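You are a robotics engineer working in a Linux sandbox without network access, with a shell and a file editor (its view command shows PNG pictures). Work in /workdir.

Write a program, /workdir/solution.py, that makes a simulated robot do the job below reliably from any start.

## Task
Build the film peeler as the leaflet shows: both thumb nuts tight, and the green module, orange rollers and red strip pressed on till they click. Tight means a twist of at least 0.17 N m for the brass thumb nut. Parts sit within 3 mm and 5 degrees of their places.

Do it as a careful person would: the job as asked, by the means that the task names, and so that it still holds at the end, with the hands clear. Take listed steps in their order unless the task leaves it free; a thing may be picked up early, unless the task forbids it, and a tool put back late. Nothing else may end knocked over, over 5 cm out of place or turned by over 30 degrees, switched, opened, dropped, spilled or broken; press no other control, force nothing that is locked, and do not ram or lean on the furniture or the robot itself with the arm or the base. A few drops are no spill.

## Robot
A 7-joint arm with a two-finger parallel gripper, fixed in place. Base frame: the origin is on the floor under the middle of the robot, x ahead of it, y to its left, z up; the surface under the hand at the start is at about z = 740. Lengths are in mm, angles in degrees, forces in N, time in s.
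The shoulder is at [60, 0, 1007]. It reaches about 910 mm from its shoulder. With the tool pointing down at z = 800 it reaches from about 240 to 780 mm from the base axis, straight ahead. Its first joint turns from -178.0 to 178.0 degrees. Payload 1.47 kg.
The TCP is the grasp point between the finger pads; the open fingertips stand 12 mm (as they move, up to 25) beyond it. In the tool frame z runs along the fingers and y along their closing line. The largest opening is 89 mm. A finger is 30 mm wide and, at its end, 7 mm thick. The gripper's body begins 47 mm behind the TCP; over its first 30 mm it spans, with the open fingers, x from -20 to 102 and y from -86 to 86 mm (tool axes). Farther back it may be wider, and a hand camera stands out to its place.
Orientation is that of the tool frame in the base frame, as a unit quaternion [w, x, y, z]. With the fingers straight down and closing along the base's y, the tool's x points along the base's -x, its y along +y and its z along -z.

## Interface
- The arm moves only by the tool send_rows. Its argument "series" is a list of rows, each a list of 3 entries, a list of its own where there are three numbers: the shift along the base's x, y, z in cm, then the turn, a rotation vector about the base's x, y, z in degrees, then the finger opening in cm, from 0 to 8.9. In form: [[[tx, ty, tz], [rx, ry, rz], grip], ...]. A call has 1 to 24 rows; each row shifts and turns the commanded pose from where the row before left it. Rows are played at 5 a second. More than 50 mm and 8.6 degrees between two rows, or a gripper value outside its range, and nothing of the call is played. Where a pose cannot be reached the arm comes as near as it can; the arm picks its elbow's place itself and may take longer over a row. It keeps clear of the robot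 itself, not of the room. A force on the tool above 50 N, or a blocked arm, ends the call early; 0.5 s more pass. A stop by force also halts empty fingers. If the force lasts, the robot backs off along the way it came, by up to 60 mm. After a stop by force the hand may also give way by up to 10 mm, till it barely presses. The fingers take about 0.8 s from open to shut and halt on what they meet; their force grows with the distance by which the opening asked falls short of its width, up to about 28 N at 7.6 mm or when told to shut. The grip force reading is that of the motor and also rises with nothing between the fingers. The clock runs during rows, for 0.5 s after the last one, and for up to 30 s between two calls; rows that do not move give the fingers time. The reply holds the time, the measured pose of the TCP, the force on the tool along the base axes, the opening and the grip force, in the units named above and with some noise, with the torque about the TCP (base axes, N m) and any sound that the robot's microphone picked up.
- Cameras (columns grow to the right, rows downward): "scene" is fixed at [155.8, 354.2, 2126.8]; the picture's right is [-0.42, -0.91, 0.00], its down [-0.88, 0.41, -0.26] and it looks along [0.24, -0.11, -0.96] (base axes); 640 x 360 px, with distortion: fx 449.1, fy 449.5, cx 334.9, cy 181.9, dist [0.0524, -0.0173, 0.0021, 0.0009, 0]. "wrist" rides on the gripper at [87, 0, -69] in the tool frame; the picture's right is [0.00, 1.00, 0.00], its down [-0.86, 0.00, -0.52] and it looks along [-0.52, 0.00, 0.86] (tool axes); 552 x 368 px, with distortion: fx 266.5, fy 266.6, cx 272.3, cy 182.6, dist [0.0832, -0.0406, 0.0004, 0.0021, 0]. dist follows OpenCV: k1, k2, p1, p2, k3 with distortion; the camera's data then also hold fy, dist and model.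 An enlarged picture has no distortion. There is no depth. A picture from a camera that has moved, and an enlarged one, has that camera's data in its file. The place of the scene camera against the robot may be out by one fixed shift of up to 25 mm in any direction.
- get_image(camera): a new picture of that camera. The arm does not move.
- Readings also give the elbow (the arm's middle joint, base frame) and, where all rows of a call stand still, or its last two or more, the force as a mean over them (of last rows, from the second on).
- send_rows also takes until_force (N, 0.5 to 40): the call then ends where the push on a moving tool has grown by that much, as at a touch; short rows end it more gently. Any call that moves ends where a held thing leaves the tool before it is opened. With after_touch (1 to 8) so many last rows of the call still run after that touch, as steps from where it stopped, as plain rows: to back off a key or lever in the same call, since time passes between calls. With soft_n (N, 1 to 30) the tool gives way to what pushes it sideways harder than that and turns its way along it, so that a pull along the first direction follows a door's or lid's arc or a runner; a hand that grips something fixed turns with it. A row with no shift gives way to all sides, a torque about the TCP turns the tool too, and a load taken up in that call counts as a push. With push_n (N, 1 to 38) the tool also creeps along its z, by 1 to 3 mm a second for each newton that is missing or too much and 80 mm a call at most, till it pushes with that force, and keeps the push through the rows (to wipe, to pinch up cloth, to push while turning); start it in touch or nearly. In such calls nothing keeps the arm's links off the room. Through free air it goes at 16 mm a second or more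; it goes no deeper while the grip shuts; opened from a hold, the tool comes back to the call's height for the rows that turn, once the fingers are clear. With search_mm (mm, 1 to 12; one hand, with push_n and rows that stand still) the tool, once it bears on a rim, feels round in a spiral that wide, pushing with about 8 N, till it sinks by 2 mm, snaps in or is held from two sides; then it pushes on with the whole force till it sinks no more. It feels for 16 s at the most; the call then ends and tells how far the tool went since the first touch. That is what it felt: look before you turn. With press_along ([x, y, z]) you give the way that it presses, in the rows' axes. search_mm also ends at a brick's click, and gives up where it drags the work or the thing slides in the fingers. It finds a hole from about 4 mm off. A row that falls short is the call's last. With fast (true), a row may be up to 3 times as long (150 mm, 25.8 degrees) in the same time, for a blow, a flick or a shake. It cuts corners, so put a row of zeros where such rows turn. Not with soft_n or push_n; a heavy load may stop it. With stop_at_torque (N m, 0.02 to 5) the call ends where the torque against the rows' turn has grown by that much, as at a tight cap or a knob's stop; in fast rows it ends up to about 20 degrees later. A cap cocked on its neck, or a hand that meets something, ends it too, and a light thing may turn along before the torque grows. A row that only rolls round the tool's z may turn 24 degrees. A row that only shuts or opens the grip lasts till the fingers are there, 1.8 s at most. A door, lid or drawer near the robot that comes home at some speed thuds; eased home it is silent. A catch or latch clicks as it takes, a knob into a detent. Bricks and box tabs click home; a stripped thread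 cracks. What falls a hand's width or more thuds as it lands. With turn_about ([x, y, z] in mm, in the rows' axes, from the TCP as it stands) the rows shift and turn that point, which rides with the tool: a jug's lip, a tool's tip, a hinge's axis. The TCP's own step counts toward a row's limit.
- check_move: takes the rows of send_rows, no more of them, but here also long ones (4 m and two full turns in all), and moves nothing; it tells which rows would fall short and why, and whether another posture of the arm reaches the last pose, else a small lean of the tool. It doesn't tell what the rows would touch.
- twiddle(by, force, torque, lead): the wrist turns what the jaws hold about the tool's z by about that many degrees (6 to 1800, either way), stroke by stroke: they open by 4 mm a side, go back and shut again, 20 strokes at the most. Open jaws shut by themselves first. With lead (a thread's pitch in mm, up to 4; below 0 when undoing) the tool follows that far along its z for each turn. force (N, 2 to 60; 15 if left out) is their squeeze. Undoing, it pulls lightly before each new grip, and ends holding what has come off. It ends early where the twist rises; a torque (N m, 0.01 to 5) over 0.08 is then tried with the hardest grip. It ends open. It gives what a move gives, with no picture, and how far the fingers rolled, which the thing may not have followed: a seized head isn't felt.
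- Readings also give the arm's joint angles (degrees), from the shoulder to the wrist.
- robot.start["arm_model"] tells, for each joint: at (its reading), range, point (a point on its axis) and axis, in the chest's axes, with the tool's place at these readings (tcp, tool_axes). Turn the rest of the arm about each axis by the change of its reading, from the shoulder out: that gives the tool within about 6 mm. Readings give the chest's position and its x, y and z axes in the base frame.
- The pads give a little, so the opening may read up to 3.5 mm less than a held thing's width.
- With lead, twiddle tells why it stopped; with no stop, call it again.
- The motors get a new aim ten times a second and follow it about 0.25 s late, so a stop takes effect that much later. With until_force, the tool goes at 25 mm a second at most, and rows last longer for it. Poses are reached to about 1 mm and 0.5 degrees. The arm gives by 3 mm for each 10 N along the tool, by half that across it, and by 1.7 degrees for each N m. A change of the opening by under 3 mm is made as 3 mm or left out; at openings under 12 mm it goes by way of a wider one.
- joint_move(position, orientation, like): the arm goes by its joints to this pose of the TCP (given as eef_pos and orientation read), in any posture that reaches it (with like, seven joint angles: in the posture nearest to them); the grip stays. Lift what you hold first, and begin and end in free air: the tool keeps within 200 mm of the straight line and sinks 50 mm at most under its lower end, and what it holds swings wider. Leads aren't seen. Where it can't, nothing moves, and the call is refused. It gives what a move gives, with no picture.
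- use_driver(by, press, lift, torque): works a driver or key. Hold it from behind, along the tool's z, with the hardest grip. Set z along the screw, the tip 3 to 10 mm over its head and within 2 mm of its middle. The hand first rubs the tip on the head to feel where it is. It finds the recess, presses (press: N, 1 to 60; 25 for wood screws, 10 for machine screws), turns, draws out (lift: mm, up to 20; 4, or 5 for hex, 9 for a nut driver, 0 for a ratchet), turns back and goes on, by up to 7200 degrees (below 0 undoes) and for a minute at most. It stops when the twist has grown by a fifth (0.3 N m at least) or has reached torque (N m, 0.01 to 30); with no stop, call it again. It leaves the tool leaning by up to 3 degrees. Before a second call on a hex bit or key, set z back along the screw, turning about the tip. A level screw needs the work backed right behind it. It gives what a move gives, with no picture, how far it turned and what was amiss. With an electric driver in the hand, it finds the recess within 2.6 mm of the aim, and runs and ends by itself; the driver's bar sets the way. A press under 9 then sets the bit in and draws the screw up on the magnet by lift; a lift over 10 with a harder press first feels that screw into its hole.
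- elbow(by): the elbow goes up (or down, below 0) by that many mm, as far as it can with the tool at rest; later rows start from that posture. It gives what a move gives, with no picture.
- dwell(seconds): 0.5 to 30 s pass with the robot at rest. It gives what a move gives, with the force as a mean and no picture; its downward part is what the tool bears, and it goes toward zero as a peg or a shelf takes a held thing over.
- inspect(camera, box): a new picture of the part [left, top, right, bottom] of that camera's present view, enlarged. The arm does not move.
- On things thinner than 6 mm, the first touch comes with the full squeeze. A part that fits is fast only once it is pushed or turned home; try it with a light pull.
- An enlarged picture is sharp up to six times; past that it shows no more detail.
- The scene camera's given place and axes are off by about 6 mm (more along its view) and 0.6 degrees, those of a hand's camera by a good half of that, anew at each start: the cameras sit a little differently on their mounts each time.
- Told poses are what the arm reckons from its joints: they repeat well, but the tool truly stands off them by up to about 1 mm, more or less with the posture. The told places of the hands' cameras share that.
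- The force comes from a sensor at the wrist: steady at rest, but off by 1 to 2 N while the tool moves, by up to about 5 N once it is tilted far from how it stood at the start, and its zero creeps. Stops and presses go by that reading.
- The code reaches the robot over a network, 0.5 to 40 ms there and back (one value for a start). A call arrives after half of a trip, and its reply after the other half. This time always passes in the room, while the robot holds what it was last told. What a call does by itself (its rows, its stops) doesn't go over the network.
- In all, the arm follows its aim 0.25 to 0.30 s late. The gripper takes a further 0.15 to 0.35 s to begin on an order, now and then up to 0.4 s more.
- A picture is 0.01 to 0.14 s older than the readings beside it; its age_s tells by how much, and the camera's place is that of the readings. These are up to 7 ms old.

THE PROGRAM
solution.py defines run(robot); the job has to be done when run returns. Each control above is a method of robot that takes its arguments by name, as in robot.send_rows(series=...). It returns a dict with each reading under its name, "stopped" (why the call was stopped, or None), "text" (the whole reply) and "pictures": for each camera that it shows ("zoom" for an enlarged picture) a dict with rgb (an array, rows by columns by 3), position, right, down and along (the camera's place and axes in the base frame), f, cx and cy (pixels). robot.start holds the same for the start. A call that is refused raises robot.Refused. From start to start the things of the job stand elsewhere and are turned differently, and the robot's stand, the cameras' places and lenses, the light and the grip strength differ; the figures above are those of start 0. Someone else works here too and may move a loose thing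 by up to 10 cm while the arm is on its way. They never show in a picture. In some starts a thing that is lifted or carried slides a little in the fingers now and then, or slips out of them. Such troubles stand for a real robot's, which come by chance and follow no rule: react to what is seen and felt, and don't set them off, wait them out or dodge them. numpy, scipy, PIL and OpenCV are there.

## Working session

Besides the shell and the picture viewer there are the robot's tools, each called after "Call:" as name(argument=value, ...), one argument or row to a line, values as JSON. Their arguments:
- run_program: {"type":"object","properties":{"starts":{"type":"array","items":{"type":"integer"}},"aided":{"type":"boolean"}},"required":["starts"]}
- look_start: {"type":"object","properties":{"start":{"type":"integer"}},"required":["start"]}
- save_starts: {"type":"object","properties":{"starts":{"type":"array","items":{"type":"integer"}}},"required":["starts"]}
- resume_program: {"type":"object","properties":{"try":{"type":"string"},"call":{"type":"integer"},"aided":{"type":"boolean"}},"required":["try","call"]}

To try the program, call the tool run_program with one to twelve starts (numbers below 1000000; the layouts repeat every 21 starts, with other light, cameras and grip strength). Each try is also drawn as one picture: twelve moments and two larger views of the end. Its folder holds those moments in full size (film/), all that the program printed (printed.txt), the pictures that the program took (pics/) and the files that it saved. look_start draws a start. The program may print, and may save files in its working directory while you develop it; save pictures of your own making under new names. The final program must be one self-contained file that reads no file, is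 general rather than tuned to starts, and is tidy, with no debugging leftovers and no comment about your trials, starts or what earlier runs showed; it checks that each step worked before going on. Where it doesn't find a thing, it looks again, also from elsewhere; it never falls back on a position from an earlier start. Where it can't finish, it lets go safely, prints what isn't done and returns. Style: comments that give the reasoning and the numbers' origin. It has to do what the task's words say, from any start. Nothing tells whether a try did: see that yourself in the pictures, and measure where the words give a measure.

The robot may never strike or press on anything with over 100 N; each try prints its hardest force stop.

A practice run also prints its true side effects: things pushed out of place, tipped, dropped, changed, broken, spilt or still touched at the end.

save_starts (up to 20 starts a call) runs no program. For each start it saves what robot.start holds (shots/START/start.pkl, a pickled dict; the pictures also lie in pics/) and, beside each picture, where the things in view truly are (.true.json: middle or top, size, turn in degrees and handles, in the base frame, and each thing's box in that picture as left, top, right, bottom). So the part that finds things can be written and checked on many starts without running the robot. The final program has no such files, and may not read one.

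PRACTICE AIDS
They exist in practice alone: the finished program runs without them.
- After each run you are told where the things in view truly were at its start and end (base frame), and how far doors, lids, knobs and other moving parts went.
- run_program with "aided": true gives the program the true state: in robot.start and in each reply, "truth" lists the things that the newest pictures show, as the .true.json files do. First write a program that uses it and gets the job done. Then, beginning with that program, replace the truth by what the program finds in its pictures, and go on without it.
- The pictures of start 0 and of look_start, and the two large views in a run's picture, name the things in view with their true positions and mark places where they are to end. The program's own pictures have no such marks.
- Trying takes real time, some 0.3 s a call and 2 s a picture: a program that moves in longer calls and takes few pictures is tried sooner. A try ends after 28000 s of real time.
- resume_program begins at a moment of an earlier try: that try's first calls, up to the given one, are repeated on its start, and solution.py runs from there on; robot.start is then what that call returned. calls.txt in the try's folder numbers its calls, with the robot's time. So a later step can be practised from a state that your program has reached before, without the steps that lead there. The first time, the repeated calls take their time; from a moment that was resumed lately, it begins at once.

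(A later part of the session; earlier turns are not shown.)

```bash
cd /workdir; cat src/a_geom.py src/b_parts.py src/c_hand.py
```

```text
import itertools
import re
from dataclasses import dataclass, replace
from functools import cached_property, lru_cache

import cv2
import numpy as np
from scipy.optimize import least_squares
from scipy.spatial.transform import Rotation


# ---------------------------------------------------------------------------
# Poses are 4 x 4 matrices; lengths are in mm, angles in degrees.
# ---------------------------------------------------------------------------

def pose(at=(0, 0, 0), rot=None):
    matrix = np.eye(4)
    matrix[:3, 3] = at
    if rot is not None:
        matrix[:3, :3] = rot
    return matrix


def spin(vector):
    """Rotation matrix of a rotation vector in degrees."""
    return cv2.Rodrigues(np.radians(np.asarray(vector, float)))[0]


def turn_of(rot):
    """Rotation vector, in degrees, of a rotation matrix."""
    return Rotation.from_matrix(rot).as_rotvec(degrees=True)


def flat(x, y, z, yaw=0.0):
    return pose((x, y, z), spin((0, 0, yaw)))


def nudge(six):
    """Pose of a shift and a rotation vector."""
    return pose(six[:3], spin(six[3:]))


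def inv(matrix):
    rot = matrix[:3, :3].T
    return pose(-rot @ matrix[:3, 3], rot)


def apply(matrix, points):
    return np.asarray(points, float) @ matrix[:3, :3].T + matrix[:3, 3]


def yaw_of(matrix):
    return np.degrees(np.arctan2(matrix[1, 0], matrix[0, 0]))


def lean_of(matrix):
    """Angle between a pose's z and the z of the frame that it is given in."""
    return np.degrees(np.arccos(np.clip(matrix[2, 2], -1, 1)))


def wrap(angle, period=360.0):
    return (angle + period / 2) % period - period / 2


def norm(vector):
    return float(np.linalg.norm(vector))


# ---------------------------------------------------------------------------
# Shapes: convex solids (what hides and what collides) and edges (what is seen).
# ---------------------------------------------------------------------------

def rectangle(x, y, width, depth):
    return np.array([[-1, -1], [1, -1], [1, 1], [-1, 1]]) * [width / 2, depth / 2] + [x, y]


def polygon(x, y, radius, sides):
    angles = (np.arange(sides) + 0.5) * 2 * np.pi / sides
    return np.c_[np.cos(angles), np.sin(angles)] * radius + [x, y]


class Solid:
    """A convex outline (counter-clockwise) drawn up from z0 to z1."""

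    def __init__(self, outline, z0, z1, colour):
        outline = np.asarray(outline, float)
        self.colour = colour
        self.corners = np.vstack([np.c_[outline, np.full(len(outline), z)] for z in (z0, z1)])
        sides = np.roll(outline, -1, 0) - outline
        outward = np.c_[sides[:, 1], -sides[:, 0]] / np.linalg.norm(sides, axis=1)[:, None]
        self.normals = np.vstack([np.c_[outward, np.zeros(len(outline))], [0, 0, -1], [0, 0, 1]])
        self.offsets = np.r_[(outward * outline).sum(1), -z0, z1]

    def wire(self, step):
        """Points along all edges."""
        low, high = np.split(self.corners, 2)
        ends = zip(np.vstack([low, high, low]),
                   np.vstack([np.roll(low, 1, 0), np.roll(high, 1, 0), high]))
        return np.vstack([np.linspace(a, b, int(norm(b - a) / step) + 1, endpoint=False)
                          for a, b in ends])

    def gap(self, points):
        """Roughly the points' distances from the solid; below 0 inside."""
        return (points @ self.normals.T - self.offsets).max(1)

    def hides(self, points, eye, margin):
        """Which sight lines from the points to the eye cross the solid, grown by margin."""
        start = points @ self.normals.T - (self.offsets + margin)
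        rate = (eye - points) @ self.normals.T
        cut = -start / np.where(np.abs(rate) < 1e-9, 1e-9, rate)
        enter = np.where(rate <= -1e-9, cut, 0).max(1)
        leave = np.where(rate > -1e-9, cut, 1).min(1)
        return enter < leave


class Shape:
    """Solids and edges of one thing; z = 0 is the face that it stands on."""

    def __init__(self, step=2.0):
        self.step = step
        self.solids, self.shafts = [], []
        self.points, self.tangents = np.zeros((0, 3)), np.zeros((0, 3))

    def _add(self, points, tangents):
        self.points = np.vstack([self.points, points])
        self.tangents = np.vstack([self.tangents, np.broadcast_to(tangents, points.shape)])

    def line(self, a, b, trim=1.0):
        """A straight edge, less trim at both ends, where corners are rounded or blurred."""
        a, b = np.asarray(a, float), np.asarray(b, float)
        length = norm(b - a)
        count = max(1, int((length - 2 * trim) / self.step + 0.63))
        along = trim + (np.arange(count) + 0.5) / count * (length - 2 * trim)
        self._add(a + along[:, None] * (b - a) / length, (b - a) / length)

    def rim(self, outline, z, trim=1.0):
        for a, b in zip(outline, np.roll(outline, -1, 0)):
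            self.line([*a, z], [*b, z], trim)

    def circle(self, x, y, radius, z):
        count = 12 if radius < 3.7 else 24
        spokes = polygon(0, 0, 1, count)
        self._add(np.c_[spokes * radius + [x, y], np.full(count, z)],
                  np.c_[-spokes[:, 1], spokes[:, 0], np.zeros(count)])

    def block(self, outline, z0, z1, colour, rims=(), uprights=False, trim=1.0):
        self.solids.append(Solid(outline, z0, z1, colour))
        for z in rims:
            self.rim(outline, z, trim)
        if uprights:
            for corner in outline:
                self.line([*corner, z0], [*corner, z1])

    def drum(self, x, y, radius, z0, z1, colour, rims=(), flanks=True):
        self.solids.append(Solid(polygon(x, y, radius, 12), z0, z1, colour))
        for z in rims:
            self.circle(x, y, radius, z)
        if flanks:
            self.shafts.append((x, y, radius, z0, z1))

    def edges(self, eye):
        """Points and tangents of all edges, with the drums' flanks as seen from eye."""
        points, tangents = [self.points], [self.tangents]
        for x, y, radius, z0, z1 in self.shafts:
            distance = norm(eye[:2] - [x, y])
            if distance < 3 * radius:
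                continue
            count = max(1, int((z1 - z0) / self.step - 0.37))
            heights = z0 + 1 + (np.arange(count) + 0.5) / count * (z1 - z0 - 2)
            for side in (-1, 1):
                angle = np.arctan2(eye[1] - y, eye[0] - x) + side * np.arccos(radius / distance)
                foot = [x + radius * np.cos(angle), y + radius * np.sin(angle)]
                points.append(np.c_[np.tile(foot, (count, 1)), heights])
                tangents.append(np.tile([0.0, 0.0, 1.0], (count, 1)))
        return np.vstack(points), np.vstack(tangents)

    def hides(self, points, eye, margin):
        hidden = np.zeros(len(points), bool)
        for solid in self.solids:
            hidden |= solid.hides(points, eye, margin)
        return hidden

    def gap(self, points):
        return min((solid.gap(points).min() for solid in self.solids if len(points)),
                   default=np.inf)

    @cached_property
    def corners(self):
        return np.vstack([solid.corners for solid in self.solids])

    @cached_property
    def wire(self):
        return np.vstack([solid.wire(2 * self.step) for solid in self.solids])

    @cached_property
    def bounds(self):
        return self.corners.min(0), self.corners.max(0)

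    @cached_property
    def size(self):
        return self.bounds[1] - self.bounds[0]


def distance(a, a_pose, b, b_pose, limit=20.0):
    """The gap between two placed shapes, as far as it is under limit."""
    gaps = [limit]
    for one, other, relative in ((a, b, inv(b_pose) @ a_pose), (b, a, inv(a_pose) @ b_pose)):
        points = apply(relative, one.wire)
        low, high = other.bounds
        gaps.append(other.gap(points[((points > low - limit) & (points < high + limit)).all(1)]))
    return min(gaps)


# ---------------------------------------------------------------------------
# The peeler. Its frame lies in the middle of the base plate's top, with x from
# lane 1 to lane 4 and y towards the plug. Every part is described in the axes
# that it has once fitted. Sizes were measured in enlarged pictures.
# ---------------------------------------------------------------------------

PLATE = 16.0                                    # the plate's top above the table
LANES = 36.7 * np.array([-1.5, -0.5, 0.5, 1.5])
POST_Y, PIN_TOP, POST_TOP = 5.55, 56.7, 28.0
STUDS, STUD_Y, STUD_TOP = (-90.0, 90.0), -36.9, 43.7
PLUG_Y, PLUG_TOP = 43.05, 7.0
FRAME_Y, FRAME_TOP, BOSS_TOP = -26.9, 11.4, 22.7
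SHAFT_Y, SERVO_TOP, SHAFT_TOP = 8.0, 23.35, 33.35


def base_shape():
    shape = Shape(3.0)
    shape.block(rectangle(0, 0, 210, 116), -PLATE, -1, "pale")
    shape.rim(rectangle(0, 0, 211.5, 117.45), -1.15, trim=3)        # the edge is rounded
    for x in LANES:
        shape.drum(x, POST_Y, 8.2, 0, POST_TOP - 8, None, flanks=False)
        shape.drum(x, POST_Y, 7.55, POST_TOP - 8, POST_TOP, None, rims=[POST_TOP], flanks=False)
        shape.drum(x, POST_Y, 2.9, POST_TOP, PIN_TOP - 1.5, None)
    for x in STUDS:
        shape.drum(x, STUD_Y, 2.95, 0, STUD_TOP - 1.5, None)
        shape.circle(np.sign(x) * 96.15, 49.1, 2.9, -0.5)
    plug = np.array([[-15.95, -4.6], [15.95, -4.6], [19.7, 4.6], [-19.7, 4.6]]) + [0, PLUG_Y]
    shape.block(plug, 0, PLUG_TOP, "black", rims=[PLUG_TOP])
    return shape


def module_shape():
    shape = Shape()
    shape.block(rectangle(0, 0, 49.5, 21.6), 0, 11.9, "black", rims=[0], uprights=True)
    shape.block(rectangle(0, 0, 49.7, 23.9), 11.9, 13.4, "green", rims=[13.4])
    shape.block(rectangle(-2.5, 0, 13, 10), 13.4, 15.2, None, rims=[15.2])
    shape.drum(15, 0, 6, 13.4, 17.5, "brass", rims=[17.5])
    shape.drum(-16.8, 0, 3.9, 13.4, 19.6, None, rims=[19.6])
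    return shape


def frame_shape():
    shape = Shape(2.5)
    sides = [-101, *(x + side * 9.6 for x in LANES for side in (-1, 1)), 101]
    for left, right in zip(sides[::2], sides[1::2]):
        shape.block(rectangle((left + right) / 2, 0, right - left, 44), 0, FRAME_TOP, "black")
    for y in (-19.425, 19.425):
        shape.block(rectangle(0, y, 202, 5.15), 0, FRAME_TOP, "black")
    for z in (0, FRAME_TOP):
        shape.rim(rectangle(0, 0, 202, 44), z, trim=4)
        for x in LANES:
            shape.rim(rectangle(x, 0, 19.2, 33.7), z, trim=2)
    for x in STUDS:
        shape.drum(x, STUD_Y - FRAME_Y, 9, FRAME_TOP, BOSS_TOP, "black", rims=[BOSS_TOP])
        shape.circle(x, STUD_Y - FRAME_Y, 3.75, BOSS_TOP)
    return shape


def servo_shape():
    shape = Shape()
    outline = rectangle(0, 0, 17.75, 31.7)
    shape.block(outline, 0, 5.8, None, rims=[0, 5.8])
    shape.block(outline, 5.8, SERVO_TOP, "blue", rims=[SERVO_TOP], uprights=True)
    shape.drum(0, SHAFT_Y, 7.05, SERVO_TOP, 26.8, "blue", rims=[26.8])
    shape.drum(0, SHAFT_Y, 2.85, 26.8, SHAFT_TOP, "brass", rims=[SHAFT_TOP])
    return shape


def bar_shape():
    shape = Shape(2.5)
    shape.block(rectangle(0, 0, 198, 14), 0, 8, "steel", rims=[0, 8], trim=2)
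    for x in STUDS:
        shape.circle(x, 0, 3.85, 8)
    return shape


def nut_shape():
    shape = Shape()
    shape.drum(0, 0, 8, 0, 4.5, None, flanks=False)
    shape.drum(0, 0, 12.3, 4.5, 14, "brass", rims=[4.5, 14])
    shape.circle(0, 0, 3.15, 14)
    return shape


def pinch_shape():
    shape = Shape()
    shape.drum(0, 0, 13, 0, 11.25, "black", rims=[1, 11.25])
    shape.drum(0, 0, 10, 11.25, 12, "pale", rims=[12], flanks=False)
    shape.drum(0, 0, 7.5, 12, 20, "pale", rims=[20])
    shape.circle(0, 0, 3.3, 21)
    return shape


def drive_shape():
    shape = Shape()
    shape.drum(0, 0, 10.3, 0, 11.9, "orange", rims=[0, 11.9])
    shape.drum(0, 0, 7, 11.9, 19.9, "orange", rims=[19.9])
    shape.drum(0, 0, 6, 19.9, 21, "orange", rims=[21], flanks=False)
    return shape


def strip_shape():
    shape = Shape(2.5)
    shape.block(rectangle(0, 0, 132, 14), 0, 10, "red", rims=[0, 10], trim=2)
    return shape


@dataclass
class Hold:
    """A way to grip a part, in the part's axes."""
    width: float                # between the pads
    tips: float                 # the fingertips' height above the part's underside
    heading: float = 90.0       # where the tool's x (the camera's side) points
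    period: float = 180.0       # it serves as well after this turn; 0 for any turn
    at: tuple = (0.0, 0.0)      # the middle of the grip
    slack: float = 5.0          # room left beside each pad when open


@dataclass(eq=False)
class Kind:
    name: str
    shape: Shape
    colour: str                 # the colour that it is found by
    period: float               # it looks the same after this turn; 0 if it is round
    seats: tuple = ()           # where it belongs on the peeler
    mouth: float = 0.0          # its underside's height where it first meets its pin or pocket
    hold: Hold = None           # the grip for fitting it
    spares: tuple = ()          # further grips, to fetch it from an awkward place
    clicks: bool = False


BASE = Kind("base", base_shape(), "pale", 360)
MODULE = Kind(
    "green module", module_shape(), "green", 360, [(0, PLUG_Y, 0)], PLUG_TOP,
    Hold(49.7, 4, period=360), [Hold(49.7, 3), Hold(23.9, 3, heading=0)], clicks=True)
# Across its width the frame cannot be fitted, as a finger would land on the posts;
# so the fingers go into the two middle pockets and take the web between them.
FRAME = Kind(
    "frame", frame_shape(), "black", 360, [(0, FRAME_Y, 0)], STUD_TOP,
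    Hold(17.5, 2.5, period=360, slack=3),
    [Hold(44, 2.5, heading=0, at=(x, 0)) for x in (0, -35, 35)])
# The tips stay above the frame, and the shaft faces the camera.
SERVO = Kind(
    "servo", servo_shape(), "blue", 360, [(x, FRAME_Y, 0) for x in LANES], FRAME_TOP,
    Hold(17.75, 13.5, period=360, slack=3.5), [Hold(17.75, 6), Hold(31.7, 6, heading=0)])
BAR = Kind(
    "clamp bar", bar_shape(), "steel", 180, [(0, STUD_Y, 24)], STUD_TOP,
    Hold(14, 3, heading=0, slack=3),
    [Hold(14, 2, heading=0, at=(x, 0)) for x in (0, -35, 35)])
NUT = Kind(
    "thumb nut", nut_shape(), "brass", 0, [(x, STUD_Y, 32) for x in STUDS], STUD_TOP,
    Hold(24.6, 4, period=0), [Hold(24.6, 3, period=0)])
PINCH = Kind(
    "pinch roller", pinch_shape(), "black", 0, [(x, POST_Y, POST_TOP) for x in LANES], PIN_TOP,
    Hold(15, 13.6, period=0, slack=3.5), [Hold(26, 2.5, period=0)])
# Held 3.5 mm off centre, so that the pads' back edges clear the pinch roller.
DRIVE = Kind(
    "orange roller", drive_shape(), "orange", 0,
    [(x, FRAME_Y + SHAFT_Y, 28) for x in LANES], SHAFT_TOP,
    Hold(14, 13.6, period=0, at=(0, -3.5), slack=3.5), [Hold(20.6, 2.5, period=0)], clicks=True)
STRIP = Kind(
    "red strip", strip_shape(), "red", 180, [(0, POST_Y, 50)], PIN_TOP,
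    Hold(14, 2.5, heading=0, slack=3.5),
    [Hold(14, 2, heading=0, at=(x, 0)) for x in (0, -35, 35)], clicks=True)
LEAFLET_ORDER = (MODULE, FRAME, SERVO, BAR, NUT, PINCH, DRIVE, STRIP)


@dataclass(eq=False)
class Thing:
    kind: Kind
    pose: np.ndarray
    score: float = 1.0          # how well the pictures bear it out, 0 to 1


# ---------------------------------------------------------------------------
# The hand, in the tool's axes, as measured in pictures of it.
# ---------------------------------------------------------------------------

WIDEST = 89.0
PAD = 15.0                                      # half a finger's width
DOWN = np.diag([1.0, -1.0, -1.0])               # fingers down, the camera on the +x side
MOUNT = pose((86.6, 0, -68), np.array(          # the wrist camera's nominal place
    [[0, 1, 0], [-0.8561, 0, -0.5168], [-0.5168, 0, 0.8561]]).T)


def fingertip(gap):
    """How far the tips stand beyond the TCP: they swing on 55 mm links, from 12 to 25 mm."""
    return np.sqrt(55 ** 2 - (gap / 2 - 9) ** 2) - 30.04


def attitude(heading, tilt=0.0):
    """The tool pointing down, its x along heading, then tipped so that it points that way."""
    return spin((0, 0, heading)) @ spin((0, -tilt, 0)) @ DOWN


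def heading_of(tool):
    """Read from the closing line, which tilting leaves level."""
    return np.degrees(np.arctan2(tool[0, 1], -tool[1, 1]))


@lru_cache(maxsize=None)
def finger_shape(gap):
    shape, tip = Shape(), fingertip(gap)
    # Pad, its backing, the knuckle and two steps of the link: width, y from the pad's face, z.
    for width, inner, outer, top, bottom in ((2 * PAD, 0, 7, 38, 0), (18, 0, 14, 38, 7),
                                             (30, 0, 22, 70, 36), (16, 0, 37, 60, 46),
                                             (16, 0, 52, 100, 57)):
        for side in (-1, 1):
            middle = side * (gap / 2 + (inner + outer) / 2)
            shape.block(rectangle(0, middle, width, outer - inner), tip - top, tip - bottom, None)
    return shape


@lru_cache(maxsize=None)
def hand_shape(gap):
    shape = Shape(2.5)
    shape.solids += finger_shape(gap).solids
    shape.block(rectangle(0, 0, 54, 104), -100, -47, None)      # body
    shape.block(rectangle(0, 0, 80, 110), -190, -100, None)     # body and flange
    shape.block(rectangle(-43, 0, 28, 50), -121, -82, None)     # the box at its back
    shape.block(rectangle(92, 0, 40, 30), -102, -64, None)      # camera
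    shape.block(rectangle(55, 0, 50, 12), -130, -85, None)      # camera stalk
    return shape
```

```bash
cd /workdir; cat src/d_vision.py src/e_arm.py
```

```text
# ---------------------------------------------------------------------------
# Pictures: colours find a thing, its edges tell where exactly it is.
# ---------------------------------------------------------------------------

def square(size):
    return np.ones((int(size) | 1, int(size) | 1), np.uint8)


def grow(mask, pixels):
    return cv2.dilate(mask.astype(np.uint8), square(2 * pixels + 1)) > 0


def shrink(mask, pixels):
    return ~grow(~mask, pixels)


class Picture:
    """A picture of the wrist camera; error is how the camera truly sits off its told place."""

    def __init__(self, data, error, gap):
        self.rgb = np.asarray(data["rgb"])
        self.size = np.array(self.rgb.shape[1::-1])
        axes = np.c_[data["right"], data["down"], data["along"]]
        self.told = pose(data["position"], Rotation.from_matrix(axes).as_matrix())
        self.error = error
        self.tool = self.told @ inv(MOUNT)
        self.fingers = finger_shape(round(gap))
        self.focus = np.array([data["f"], data.get("fy", data["f"])])
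        self.centre = np.array([data["cx"], data["cy"]])
        self.dist = np.asarray(data.get("dist", np.zeros(5)), float)
        self.colours = {}

    @property
    def camera(self):
        return self.told @ self.error

    @property
    def eye(self):
        return self.camera[:3, 3]

    def project(self, seen):
        """Pixels of points in the camera's axes; what is far out of view stays out."""
        x, y = (seen[:, :2] / np.maximum(seen[:, 2:], 1.0)).T
        k1, k2, p1, p2, _ = self.dist
        r2 = np.minimum(x * x + y * y, 1.8)
        radial = 1 + k1 * r2 + k2 * r2 * r2
        bent = np.c_[x * radial + 2 * p1 * x * y + p2 * (r2 + 2 * x * x),
                     y * radial + 2 * p2 * x * y + p1 * (r2 + 2 * y * y)]
        return np.clip(bent * self.focus + self.centre, -4000, 4000)

    def pixels(self, points):
        return self.project(apply(inv(self.camera), points))

    def shows(self, pixels, border=0):
        return ((pixels >= border) & (pixels <= self.size - 1 - border)).all(1)

    def scale(self, point):
        """Pixels per mm at a point."""
        return self.focus[0] / max(apply(inv(self.camera), point)[2], 1.0)

    def onto(self, pixels, z):
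        """Where the sight lines through pixels meet the level z."""
        lens = np.diag([*self.focus, 1.0])
        lens[:2, 2] = self.centre
        ideal = cv2.undistortPoints(np.asarray(pixels, float)[:, None], lens, self.dist)[:, 0]
        rays = np.c_[ideal, np.ones(len(ideal))] @ self.camera[:3, :3].T
        return self.eye + rays * ((z - self.eye[2]) / np.minimum(rays[:, 2], -0.05))[:, None]

    def paint(self, shape, place):
        """For each pixel the number of the solid that it shows, or -1."""
        canvas = np.full(self.rgb.shape[:2], -1, np.int16)
        corners = [apply(place, solid.corners) for solid in shape.solids]
        for index in np.argsort([points[:, 2].mean() for points in corners]):
            hull = cv2.convexHull((self.pixels(corners[index]) * 8).round().astype(np.int32))
            cv2.fillConvexPoly(canvas, hull, int(index), shift=3)
        return canvas

    @cached_property
    def open_view(self):
        """The pixels that the fingers do not cover."""
        return ~grow(self.paint(self.fingers, self.tool) >= 0, 5)

    @cached_property
    def contrast(self):
        """The square root evens out the grain between dark and bright areas."""
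        return cv2.GaussianBlur(np.sqrt(self.rgb.astype(np.float32) + 4) * 16, (0, 0), 0.7)

    def tones(self):
        """Redness, blueness and brightness as logarithms, so that shade changes only the last."""
        log = np.log(cv2.GaussianBlur(self.rgb.astype(np.float32), (0, 0), 0.8) + 8)
        return log[..., 0] - log[..., 1], log[..., 2] - log[..., 1], log.mean(2)

    def table_tint(self):
        """The bluish table fills most of a picture taken from above; it is the white reference."""
        red, blue, _ = (tone[self.open_view] for tone in self.tones())
        bluer = blue - red / 2 > np.percentile(blue - red / 2, 50)
        return np.median(red[bluer]), np.median(blue[bluer])

    def sort_colours(self, tint, level):
        """Masks by colour; the limits lie between the tones that the parts show."""
        red, blue, light = self.tones()
        red, blue = red - tint[0], blue - tint[1]
        cool = cv2.GaussianBlur(blue - red / 2, (0, 0), 1.0)
        strong = np.maximum(np.abs(red), np.abs(blue)) > 0.2
        plain = (np.abs(cool) < 0.036) & (np.abs(red) < 0.07) & self.open_view
        scale = self.focus[0] / (self.eye[2] - level)
        smooth = cv2.medianBlur(light, 5)
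        usual = np.percentile(light[plain], 60) if plain.any() else light.max()
        # Shade is soft and wide; black things are dark against their own surroundings.
        around = cv2.morphologyEx(np.minimum(smooth, usual), cv2.MORPH_CLOSE, square(90 * scale))
        dark = light - np.maximum(around, usual - 0.5) < -0.38
        gleam = light - cv2.morphologyEx(smooth, cv2.MORPH_OPEN, square(30 * scale)) > 0.3
        table = plain & ~dark
        grey = ~strong & ~dark & ((cool < -0.036) | gleam)
        wide = cv2.morphologyEx((~table).astype(np.uint8), cv2.MORPH_OPEN, square(32 * scale))
        masks = {
            "table": table,
            "black": dark & ~strong,
            "pale": grey,
            "steel": grey & (wide == 0),
            "blue": blue - red > 0.16,
            "green": (red < -0.12) & (blue < -0.05),
            "red": (red > 0.35) & (blue > -0.38 * red),
            "orange": (red > 0.2) & (blue <= -0.38 * red) & (blue > -2.3 * red),
            "brass": (blue < -0.3) & (blue <= -2.3 * red) & (red > -0.1),
        }
        self.colours = {name: mask & self.open_view for name, mask in masks.items()}

    def find_edges(self, pixels, normals, span):
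        """How far along each normal the best edge within span lies, and how strong it is."""
        steps = np.arange(-span - 1.5, span + 1.51, 0.5)
        tangents = normals[:, ::-1] * [-1, 1]
        line = pixels[:, None] + normals[:, None] * steps[None, :, None]
        profile = np.mean([cv2.remap(self.contrast, (line + side * tangents[:, None]).astype(
            np.float32), None, cv2.INTER_CUBIC, borderMode=cv2.BORDER_REPLICATE)
            for side in (-1.2, 0, 1.2)], axis=0)
        slope = np.linalg.norm(profile[:, 2:] - profile[:, :-2], axis=2)
        before, here, after = slope[:, :-2], slope[:, 1:-1], slope[:, 2:]
        peaks = here * ((here >= after) & (here > before))
        steps = steps[2:-2]
        best = np.arange(len(pixels)), (peaks * np.exp(-(steps / span) ** 2)).argmax(1)
        bend = np.minimum(before[best] - 2 * here[best] + after[best], -1e-3)
        between = np.clip(0.25 * (before[best] - after[best]) / bend, -0.25, 0.25)
        return steps[best[1]] + between, peaks[best]

    def best_shift(self, pixels, normals, span, step):
        """The shift within span that lays the most points on edges of their own direction."""
        soft = cv2.GaussianBlur(self.contrast, (0, 0), 0.6 * step)
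        dx, dy = (cv2.Sobel(soft, cv2.CV_32F, *order) * step / 8 for order in ((1, 0), (0, 1)))
        energy = (dx * dx + dy * dy).sum(2) + 5.0 ** 2
        doubled = np.dstack([(dx * dx - dy * dy).sum(2), 2 * (dx * dy).sum(2)]) / energy[..., None]
        wanted = np.c_[normals[:, 0] ** 2 - normals[:, 1] ** 2, 2 * normals.prod(1)]
        count = int(np.ceil(span / step))
        shifts = step * np.array(list(itertools.product(range(-count, count + 1), repeat=2)))
        found = cv2.remap(doubled, (pixels + shifts[:, None]).astype(np.float32), None,
                          cv2.INTER_LINEAR)
        return shifts[np.maximum((found * wanted).sum(2), 0).sum(1).argmax()]


def visible_edges(picture, thing, others):
    """The thing's edge points in view: in its own axes, as pixels, and their normals there."""
    shape, camera = thing.kind.shape, inv(picture.camera) @ thing.pose
    eye = inv(camera)[:3, 3]
    points, tangents = shape.edges(eye)
    pixels = picture.project(apply(camera, points))
    along = picture.project(apply(camera, points + 0.1 * tangents)) - pixels
    length = np.linalg.norm(along, axis=1) + 1e-9
    seen = picture.shows(pixels, 4) & (length > 0.02 * picture.scale(thing.pose[:3, 3]))
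    seen[seen] = ~shape.hides(points[seen], eye, -0.3)
    screens = [(picture.fingers, picture.tool)] + [(o.kind.shape, o.pose) for o in others]
    for screen, place in screens:
        relative = inv(place) @ thing.pose
        seen[seen] = ~screen.hides(apply(relative, points[seen]), apply(relative, eye), 0.3)
    return points[seen], pixels[seen], (along[:, ::-1] * [1, -1] / length[:, None])[seen]


def slide_onto_edges(picture, thing, reach, others):
    """The thing shifted sideways, by up to reach, to where its outline matches best."""
    points, pixels, normals = visible_edges(picture, thing, others)
    if len(points) < 8:
        return thing
    middle = apply(thing.pose, points.mean(0))
    scale = picture.scale(middle)
    some = slice(None, None, len(points) // 200 + 1)
    step = max(1.0, scale * max(0.35, reach / 20))
    shift = picture.best_shift(pixels[some], normals[some], reach * scale, step)
    moved = picture.onto(picture.pixels(middle[None]) + shift, middle[2])[0] - middle
    return Thing(thing.kind, pose(moved) @ thing.pose)


def fit(pictures, thing, spread, reach, others=()):
    """Lays the thing's edges on those in the pictures.

    spread tells how far it may well be off along and about each level axis and the upright
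    (0: not at all), reach how far off its edges are looked for. The score is the share of its
    visible edges that the pictures show where they should be.
    """
    spread = np.array(spread, float)
    free, pivot = np.flatnonzero(spread), flat(*thing.pose[:3, 3], yaw_of(thing.pose))
    start, six = inv(pivot) @ thing.pose, np.zeros(6)
    if reach > 1.5:
        slid = slide_onto_edges(pictures[0], thing, reach, others)
        six[:2] = (inv(pivot) @ slid.pose)[:2, 3] * (spread[:2] > 0)
    score = 0.0
    for span in (0.6 * reach, 0.4 * reach, 1.2, 0.8, 0.5, 0.4):
        thing, matches, count = Thing(thing.kind, pivot @ nudge(six) @ start), [], 0
        for picture in pictures:
            points, pixels, normals = visible_edges(picture, thing, others)
            count += len(points)
            if len(points):
                scale = picture.scale(apply(thing.pose, points.mean(0)))
                width = max(1.5, min(span, reach) * scale)
                offsets, strength = picture.find_edges(pixels, normals, width)
                good = strength > 4
                # An edge is good to 0.25 pixels, the shapes to 0.1 mm.
                noise = np.hypot(0.25, 0.1 * scale) / np.minimum(1, strength[good] / 20)
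                matches.append((picture, points[good], normals[good], noise, width,
                                (pixels + normals * offsets[:, None])[good]))
        if sum(len(match[1]) for match in matches) < 8:
            return Thing(thing.kind, thing.pose, 0.0)

        def misses(six):
            place = pivot @ nudge(six) @ start
            return np.concatenate([((picture.pixels(apply(place, points)) - found) * normals).sum(1)
                                   for picture, points, normals, _, _, found in matches])

        noise = np.concatenate([match[3] for match in matches])
        width = np.concatenate([np.full(len(match[1]), match[4]) for match in matches])
        miss = misses(six)
        slopes = np.array([(misses(six + 1e-3 * np.eye(6)[i]) - miss) * 1e3 for i in free]).T
        for _ in range(4):
            # Neighbouring points err together, so all count as some 30 separate ones.
            weight = min(1, 30 / len(miss)) / noise ** 2 / (1 + (miss / (0.35 * width)) ** 2)
            prior = 1 / spread[free] ** 2
            change = -np.linalg.solve(slopes.T @ (slopes * weight[:, None]) + np.diag(prior),
                                      slopes.T @ (weight * miss) + prior * six[free])
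            six[free] += change
            miss = miss + slopes @ change
        score = (np.abs(miss) < 0.55 * width).sum() / count
    return Thing(thing.kind, pivot @ nudge(six) @ start, score)


def likeness(picture, thing):
    """The share of the thing that is in view, and how well the colours in and round it match."""
    shape, colours = thing.kind.shape, picture.colours
    painted = picture.paint(shape, thing.pose)
    whole = painted >= 0
    corners = picture.pixels(apply(thing.pose, shape.corners))
    if not whole.any():
        return 0.0, 0.0
    in_view = picture.shows(corners).mean() * picture.open_view[whole].mean()
    hits = []
    for colour in {solid.colour for solid in shape.solids} - {None}:
        area = np.isin(painted, [i for i, s in enumerate(shape.solids) if s.colour == colour])
        area &= picture.open_view
        if area.any():
            hits.append((area.sum() ** 0.5, grow(colours[colour], 1)[area].mean()))
    ring = grow(whole, 7) & ~grow(whole, 4) & picture.open_view
    if not hits or not ring.any():
        return in_view, 0.0
    weights, shares = zip(*hits)
    return in_view, np.average(shares, weights=weights) * min(1, colours["table"][ring].mean() / 0.6)


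def guesses(picture, kind, level):
    """Poses worth trying, for each patch of the kind's colour that is of about its size."""
    length, width = np.sort(kind.shape.size[:2])[::-1]
    top = level + PLATE if kind is BASE else level + 0.6 * kind.shape.size[2]
    joined = cv2.morphologyEx(picture.colours[kind.colour].astype(np.uint8), cv2.MORPH_CLOSE,
                              square(3))
    for contour in cv2.findContours(joined, cv2.RETR_LIST, cv2.CHAIN_APPROX_NONE)[0]:
        if len(contour) < 14 or cv2.contourArea(contour, oriented=True) > 0:
            continue
        spots = picture.onto(contour[:, 0], top)[:, :2].astype(np.float32)
        middle, sides, angle = cv2.minAreaRect(spots)
        angle += 90 * (sides[1] > sides[0])
        spare = 0.7 * kind.shape.size[2] + 8
        if not (0.6 * length < max(sides) < length + spare
                and 0.4 * width < min(sides) < width + spare):
            continue
        # A long thing may be partly hidden, so it is also laid against either end of the patch.
        missing = (length - max(sides)) / 2
        shifts = (0, -missing, missing) if length > 100 and abs(missing) > 4 else (0,)
        turns = np.arange(0, kind.period or 1, 180 if length > 40 else 30)
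        z = level + PLATE if kind is BASE else level
        yield [flat(*middle, z, angle) @ flat(shift, 0, 0, turn)
               for shift in shifts for turn in turns]


def lying(kind):
    """The spread for fitting a thing that lies on the table."""
    return 10, 10, 0, 0, 0, 20 * bool(kind.period)


def detect(picture, kind, level):
    """The things of a kind that stand on the table in a picture."""
    found = []
    for poses in guesses(picture, kind, level):
        if max(likeness(picture, Thing(kind, place))[1] for place in poses[:2] + poses[-2:]) < 0.3:
            continue
        trials = []
        for place in poses:
            thing = fit([picture], Thing(kind, place), lying(kind), 8 if kind is BASE else 4)
            in_view, match = likeness(picture, thing)
            if in_view > 0.6 and match > 0.6 and thing.score > 0.35:
                trials.append(Thing(kind, thing.pose, in_view * (match + thing.score) / 2))
        found += sorted(trials, key=lambda thing: thing.score)[-1:]
    return found


# ---------------------------------------------------------------------------
# The arm.
# ---------------------------------------------------------------------------

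SHOULDER = np.array([60.0, 0.0, 1007.0])


class Trouble(Exception):
    """A step did not work."""


def bearing(point):
    """The direction from the arm's first axis to a point."""
    return np.degrees(np.arctan2(point[1] - SHOULDER[1], point[0] - SHOULDER[0]))


def roll_of(tool):
    """About what the last joint has to turn, from the camera facing away from the robot."""
    return wrap(heading_of(tool) - bearing(tool[:3, 3]))


def in_reach(tool):
    """By the arm's model the wrist lies 247 mm behind the TCP and 76 mm aside, and comes 649 mm
    from the shoulder; the last joint turns 175 degrees. A little of both is kept in hand."""
    ray = tool[:3, 3] - SHOULDER
    span = np.hypot(ray @ tool[:3, 2] - 247, norm(np.cross(ray, tool[:3, 2])) - 76)
    return span < 639 and abs(roll_of(tool)) < 165


def backed(tool, by):
    return tool @ pose((0, 0, -by))


def raised(place, by):
    return pose((0, 0, by)) @ place


def between(start, goal, shares):
    """Poses on the straight line; the tool turns the way that the last joint allows."""
    swing = roll_of(goal) - roll_of(start) + bearing(goal[:3, 3]) - bearing(start[:3, 3])
    rest = turn_of(spin((0, 0, -swing)) @ goal[:3, :3] @ start[:3, :3].T)
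    return [pose(start[:3, 3] + share * (goal - start)[:3, 3],
                 spin((0, 0, share * swing)) @ spin(share * rest) @ start[:3, :3])
            for share in shares]


def steps_for(start, goal, shift, turn):
    """How many steps of at most shift and turn lead from start to goal."""
    first, second = between(start, goal, (0, 0.01))
    angle = 100 * norm(turn_of(second[:3, :3] @ first[:3, :3].T))
    return max(1, int(np.ceil(max(norm((goal - start)[:3, 3]) / shift, angle / turn))))


class Arm:
    """Moves the tool, in the frame in which the wrist camera's places are told."""

    def __init__(self, robot):
        self.robot, self.reply = robot, robot.start
        self.camera_error = np.eye(4)
        told = self._picture(robot.start, "wrist").tool
        self.offset = np.array(robot.start["eef_pos"]) - told[:3, 3]
        self.opening = WIDEST
        self.clicks = 0                         # how many have been heard
        self._lost_track()

    @property
    def tool(self):
        w, x, y, z = self.reply["orientation"]
        return pose(self.reply["eef_pos"] - self.offset,
                    Rotation.from_quat([x, y, z, w]).as_matrix())

    @property
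    def gap(self):
        return self.reply["finger_gap"]

    def _lost_track(self):
        self.aim, self.readings = self.tool, 1

    def _keep_track(self):
        """Rows count from the commanded pose, which is not told. Readings scatter round it by
        half a millimetre, so it is reckoned from the rows and from the mean of the readings."""
        self.readings = min(self.readings + 1, 8)
        self.aim = between(self.aim, self.tool, [1 / self.readings])[0]

    def call(self, control, **arguments):
        """Uses a control that finds its own end."""
        self.reply = getattr(self.robot, control)(**arguments)
        self._lost_track()
        return self.reply

    def play(self, poses, **options):
        """Sends poses as rows; returns why they were stopped, or None."""
        for first in range(0, len(poses), 24):
            rows = []
            for place in poses[first:first + 24]:
                rows.append([((place - self.aim)[:3, 3] / 10).tolist(),
                             turn_of(place[:3, :3] @ self.aim[:3, :3].T).tolist(),
                             self.opening / 10])
                self.aim = place
            self.reply = self.robot.send_rows(series=rows, **options)
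            self.clicks += bool(re.search("heard.*(snap|click)", self.reply["text"]))
            if self.reply["stopped"] or "push_n" in options:
                self._lost_track()
                return self.reply["stopped"]
        if norm(self.reply["force"]) < 4:
            self._keep_track()
        return None

    def move(self, goal, speed=45.0):
        """Through free air, easing in and out; speed is the longest row."""
        count = steps_for(self.aim, goal, speed / 1.6, 8.2 / 1.6)
        shares = (1 - np.cos(np.pi * np.arange(1, count + 1) / count)) / 2
        stopped = self.play(between(self.aim, goal, shares))
        if stopped:
            raise Trouble(f"the arm was stopped: {stopped}")

    def feel(self, goal, force, speed):
        """Goes towards goal until the tool touches something; returns whether it did."""
        count = steps_for(self.aim, goal, speed, 4)
        shares = np.arange(1, count + 1) / count
        return bool(self.play(between(self.aim, goal, shares), until_force=force))

    def push(self, force, **options):
        self.play([self.aim] * 6, push_n=force, **options)

    def grip(self, opening):
        self.opening = float(np.clip(opening, 0, WIDEST))
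        self.play([self.aim] * 2)

    def unwind(self, goal):
        """To a pose in free air by the joints, with the elbow up and the wrist straight, which
        leaves the last joint the most room to both sides."""
        x, y, z, w = Rotation.from_matrix(goal[:3, :3]).as_quat()
        like = [bearing(goal[:3, 3]), 10, 0, 100, 0, 70, -roll_of(goal)]
        self.call("joint_move", position=(goal[:3, 3] + self.offset).tolist(),
                  orientation=[w, x, y, z], like=[float(angle) for angle in like])

    def _picture(self, reply, name):
        return Picture(reply["pictures"][name], self.camera_error, self.gap)

    def picture(self):
        return self._picture(self.robot.get_image(camera="wrist"), "wrist")

    def enlarged(self, picture, thing, margin):
        """An enlarged picture of a thing, from where picture was taken."""
        corners = picture.pixels(apply(thing.pose, thing.kind.shape.corners))
        low, high = np.clip([corners.min(0), corners.max(0)], 0, picture.size)
        wanted = (high - low + 2 * margin * picture.scale(thing.pose[:3, 3])) / picture.size
        size = picture.size * np.clip(wanted.max(), 1 / 6, 1)       # sharp up to six times
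        corner = np.clip((low + high - size) / 2, 0, picture.size - size)
        box = [int(value) for value in (*corner, *(corner + size))]
        return self._picture(self.robot.inspect(camera="wrist", box=box), "zoom")
```

```bash
cd /workdir; cat src/f_room.py
```

```text
# ---------------------------------------------------------------------------
# What is known of the table: the peeler, the loose parts and the free space.
# ---------------------------------------------------------------------------

class Room:
    def __init__(self, base, tint):
        self.base, self.tint = base, tint
        self.level = base.pose[2, 3] - PLATE
        self.fitted, self.loose = [], []        # the poses of fitted parts are on the base
        self.views = []                         # pictures, with their pixels of bare table

    @property
    def peeler(self):
        return [self.base] + [Thing(part.kind, self.base.pose @ part.pose) for part in self.fitted]

    def on_the_bench(self, thing):
        """The parts lie round the base; things farther off belong to other work."""
        x, y, _ = apply(inv(self.base.pose), thing.pose[:3, 3])
        return abs(x) < 560 and thing.pose[0, 3] > 265 and y < 450

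    def update(self, picture):
        """Strikes off the parts that have gone and enters those that the picture shows."""
        picture.sort_colours(self.tint, self.level)
        self.loose = [thing for thing in self.loose if not self.has_gone(picture, thing)]
        for kind in LEAFLET_ORDER:
            for thing in filter(self.on_the_bench, detect(picture, kind, self.level)):
                rivals = [other for other in self.loose if gap_between(thing, other) < -1
                          or norm((thing.pose - other.pose)[:3, 3]) < 8]
                # Of two readings of one place the newer holds, unless it is clearly the worse.
                if all(thing.score > other.score - 0.1 for other in rivals):
                    self.loose = [other for other in self.loose if other not in rivals] + [thing]

    @staticmethod
    def has_gone(picture, thing):
        shape = thing.kind.shape
        area = (picture.paint(shape, thing.pose) >= 0) & picture.open_view
        return (picture.shows(picture.pixels(apply(thing.pose, shape.corners))).mean() > 0.45
                and area.sum() > 30 and picture.colours["table"][area].mean() > 0.75)

    def carve(self, picture):
        """A sight line that ends on the table or on a known part runs through free space."""
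        bare = picture.colours["table"].copy()
        for thing in self.peeler + self.loose:
            bare |= grow(picture.paint(thing.kind.shape, thing.pose) >= 0, 6) & picture.open_view
        bare = cv2.medianBlur(bare.astype(np.uint8), 5) > 0
        self.views.append((picture, shrink(bare, 3)))

    def is_free(self, points):
        """Whether points keep off all that is no part: leaflet, wall and other people's work.

        Nothing there overhangs, so a high point is free if the place under it is; and the floor
        beyond the front edge is no obstacle, so the table's front strip stands in for it.
        """
        points = np.c_[np.maximum(points[:, 0], 360), points[:, 1],
                       np.clip(points[:, 2], self.level, self.level + 90)]
        for picture, bare in self.views:
            pixels = picture.pixels(points)
            seen = picture.shows(pixels) & (points[:, 2] < picture.eye[2] - 30)
            seen[seen] = bare[tuple(pixels[seen].round().astype(int).T[::-1])]
            points = points[~seen]
            if not len(points):
                return True
        return False

    def clearance(self, shape, place, but=None):
        """How near a shape comes to the known things; 0 where it leaves the free space."""
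        if not self.is_free(apply(place, shape.wire[::3])):
            return 0.0
        corners = apply(place, shape.corners)
        low, high = corners.min(0) - 20, corners.max(0) + 20
        gaps = [20.0]
        for thing in self.peeler + self.loose:
            other = apply(thing.pose, thing.kind.shape.corners)
            if thing is not but and (other.min(0) < high).all() and (other.max(0) > low).all():
                gaps.append(distance(shape, place, thing.kind.shape, thing.pose))
        return min(gaps)


def gap_between(one, other):
    return distance(one.kind.shape, one.pose, other.kind.shape, other.pose)


# ---------------------------------------------------------------------------
# Choosing a grip.
# ---------------------------------------------------------------------------

STAND_OFF = 100.0       # from this far back along the tool the part shows whole, above the fingers
TILTS = (0, 20, 30, 40, 48, 55, 62)


@dataclass
class Grip:
    thing: Thing
    hold: Hold
    turn: float         # of the hold about the part's upright
    tilt: float

    @property
    def opening(self):
        return round(self.hold.width + 2 * self.hold.slack)

    @cached_property
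    def tool(self):
        """An upright tool has the middle of its tips at the hold, a tilted one the pads' low
        corner, set off so that the part lies in the corner's middle."""
        hold, tilt = self.hold, self.tilt
        place = self.thing.pose @ flat(0, 0, 0, self.turn) @ flat(*hold.at, hold.tips, hold.heading)
        off = 5 * np.tan(np.radians(tilt - 45)) * bool(tilt)
        tips = (-PAD * np.sign(tilt), 0, fingertip(hold.width))
        return place @ pose((off, 0, 0), attitude(0, tilt)) @ inv(pose(tips))

    @property
    def in_hand(self):
        """The part in the tool's axes; a symmetrical one is counted as turned with the hold."""
        turn = self.turn if self.hold is self.thing.kind.hold else 0
        return Thing(self.thing.kind, inv(self.tool) @ self.thing.pose @ flat(0, 0, 0, turn))

    def clearance(self, room):
        hand, thing = hand_shape(self.opening), self.thing
        if (not in_reach(self.tool) or not in_reach(backed(self.tool, STAND_OFF))
                or apply(self.tool, hand.corners)[:, 2].min() < room.level + 1
                or distance(hand, self.tool, thing.kind.shape, thing.pose) < 1):
            return 0.0
        least = 20.0
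        for back in (0, 20, 50, STAND_OFF):
            least = min(least, room.clearance(hand, backed(self.tool, back), but=thing))
            if least <= 0:
                break
        return least


def best_grip(room, thing, holds, tilts, heading=None):
    """The grip with the least tilt and turn (from heading, if given) that has room to spare."""
    def effort(grip):
        turn = roll_of(grip.tool) if heading is None else wrap(heading_of(grip.tool) - heading)
        return abs(turn) / 60 + grip.tilt / 10 + norm(grip.hold.at) / 20

    grips = [Grip(thing, hold, turn, tilt) for hold in holds for tilt in tilts
             for turn in np.arange(0, 360, hold.period or 15)]
    best, least = None, np.inf
    for grip in sorted(filter(lambda grip: in_reach(grip.tool), grips), key=effort):
        if effort(grip) >= least:
            break
        clearance = grip.clearance(room)
        cost = effort(grip) + max(0, 8 - clearance)
        if clearance > 2 and cost < least:
            best, least = grip, cost
    return best


def plan_grip(room, thing, heading=None):
    """The grip for fitting the part, or else one to fetch it to a better place."""
    kind = thing.kind
    return (best_grip(room, thing, [kind.hold], [0], heading)
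            or best_grip(room, thing, kind.spares, TILTS, heading))


def resting_place(room, grip, start):
    """The nearest place to the tool's pose start where a part can be set down and taken anew."""
    held = grip.in_hand
    spots = [(x, y) for x in range(380, 741, 30) for y in room.base.pose[1, 3] + range(-390, 391, 30)]
    spots = [spot for spot in spots if 350 + 4 * grip.tilt < norm(spot - SHOULDER[:2]) < 690]
    for spot in sorted(spots, key=lambda spot: norm(spot - start[:2, 3])):
        for roll in (0, 35, -35, 70, -70):
            turn = bearing(spot) + roll - heading_of(grip.tool)
            there = Thing(held.kind, flat(*spot, room.level, yaw_of(grip.thing.pose) + turn))
            if room.clearance(held.kind.shape, there.pose, but=grip.thing) < 12:
                continue
            if (replace(grip, thing=there).clearance(room) > 6
                    and best_grip(room, there, [held.kind.hold], [0])):
                return there
    raise Trouble(f"there is no room to set the {held.kind.name} down")
```

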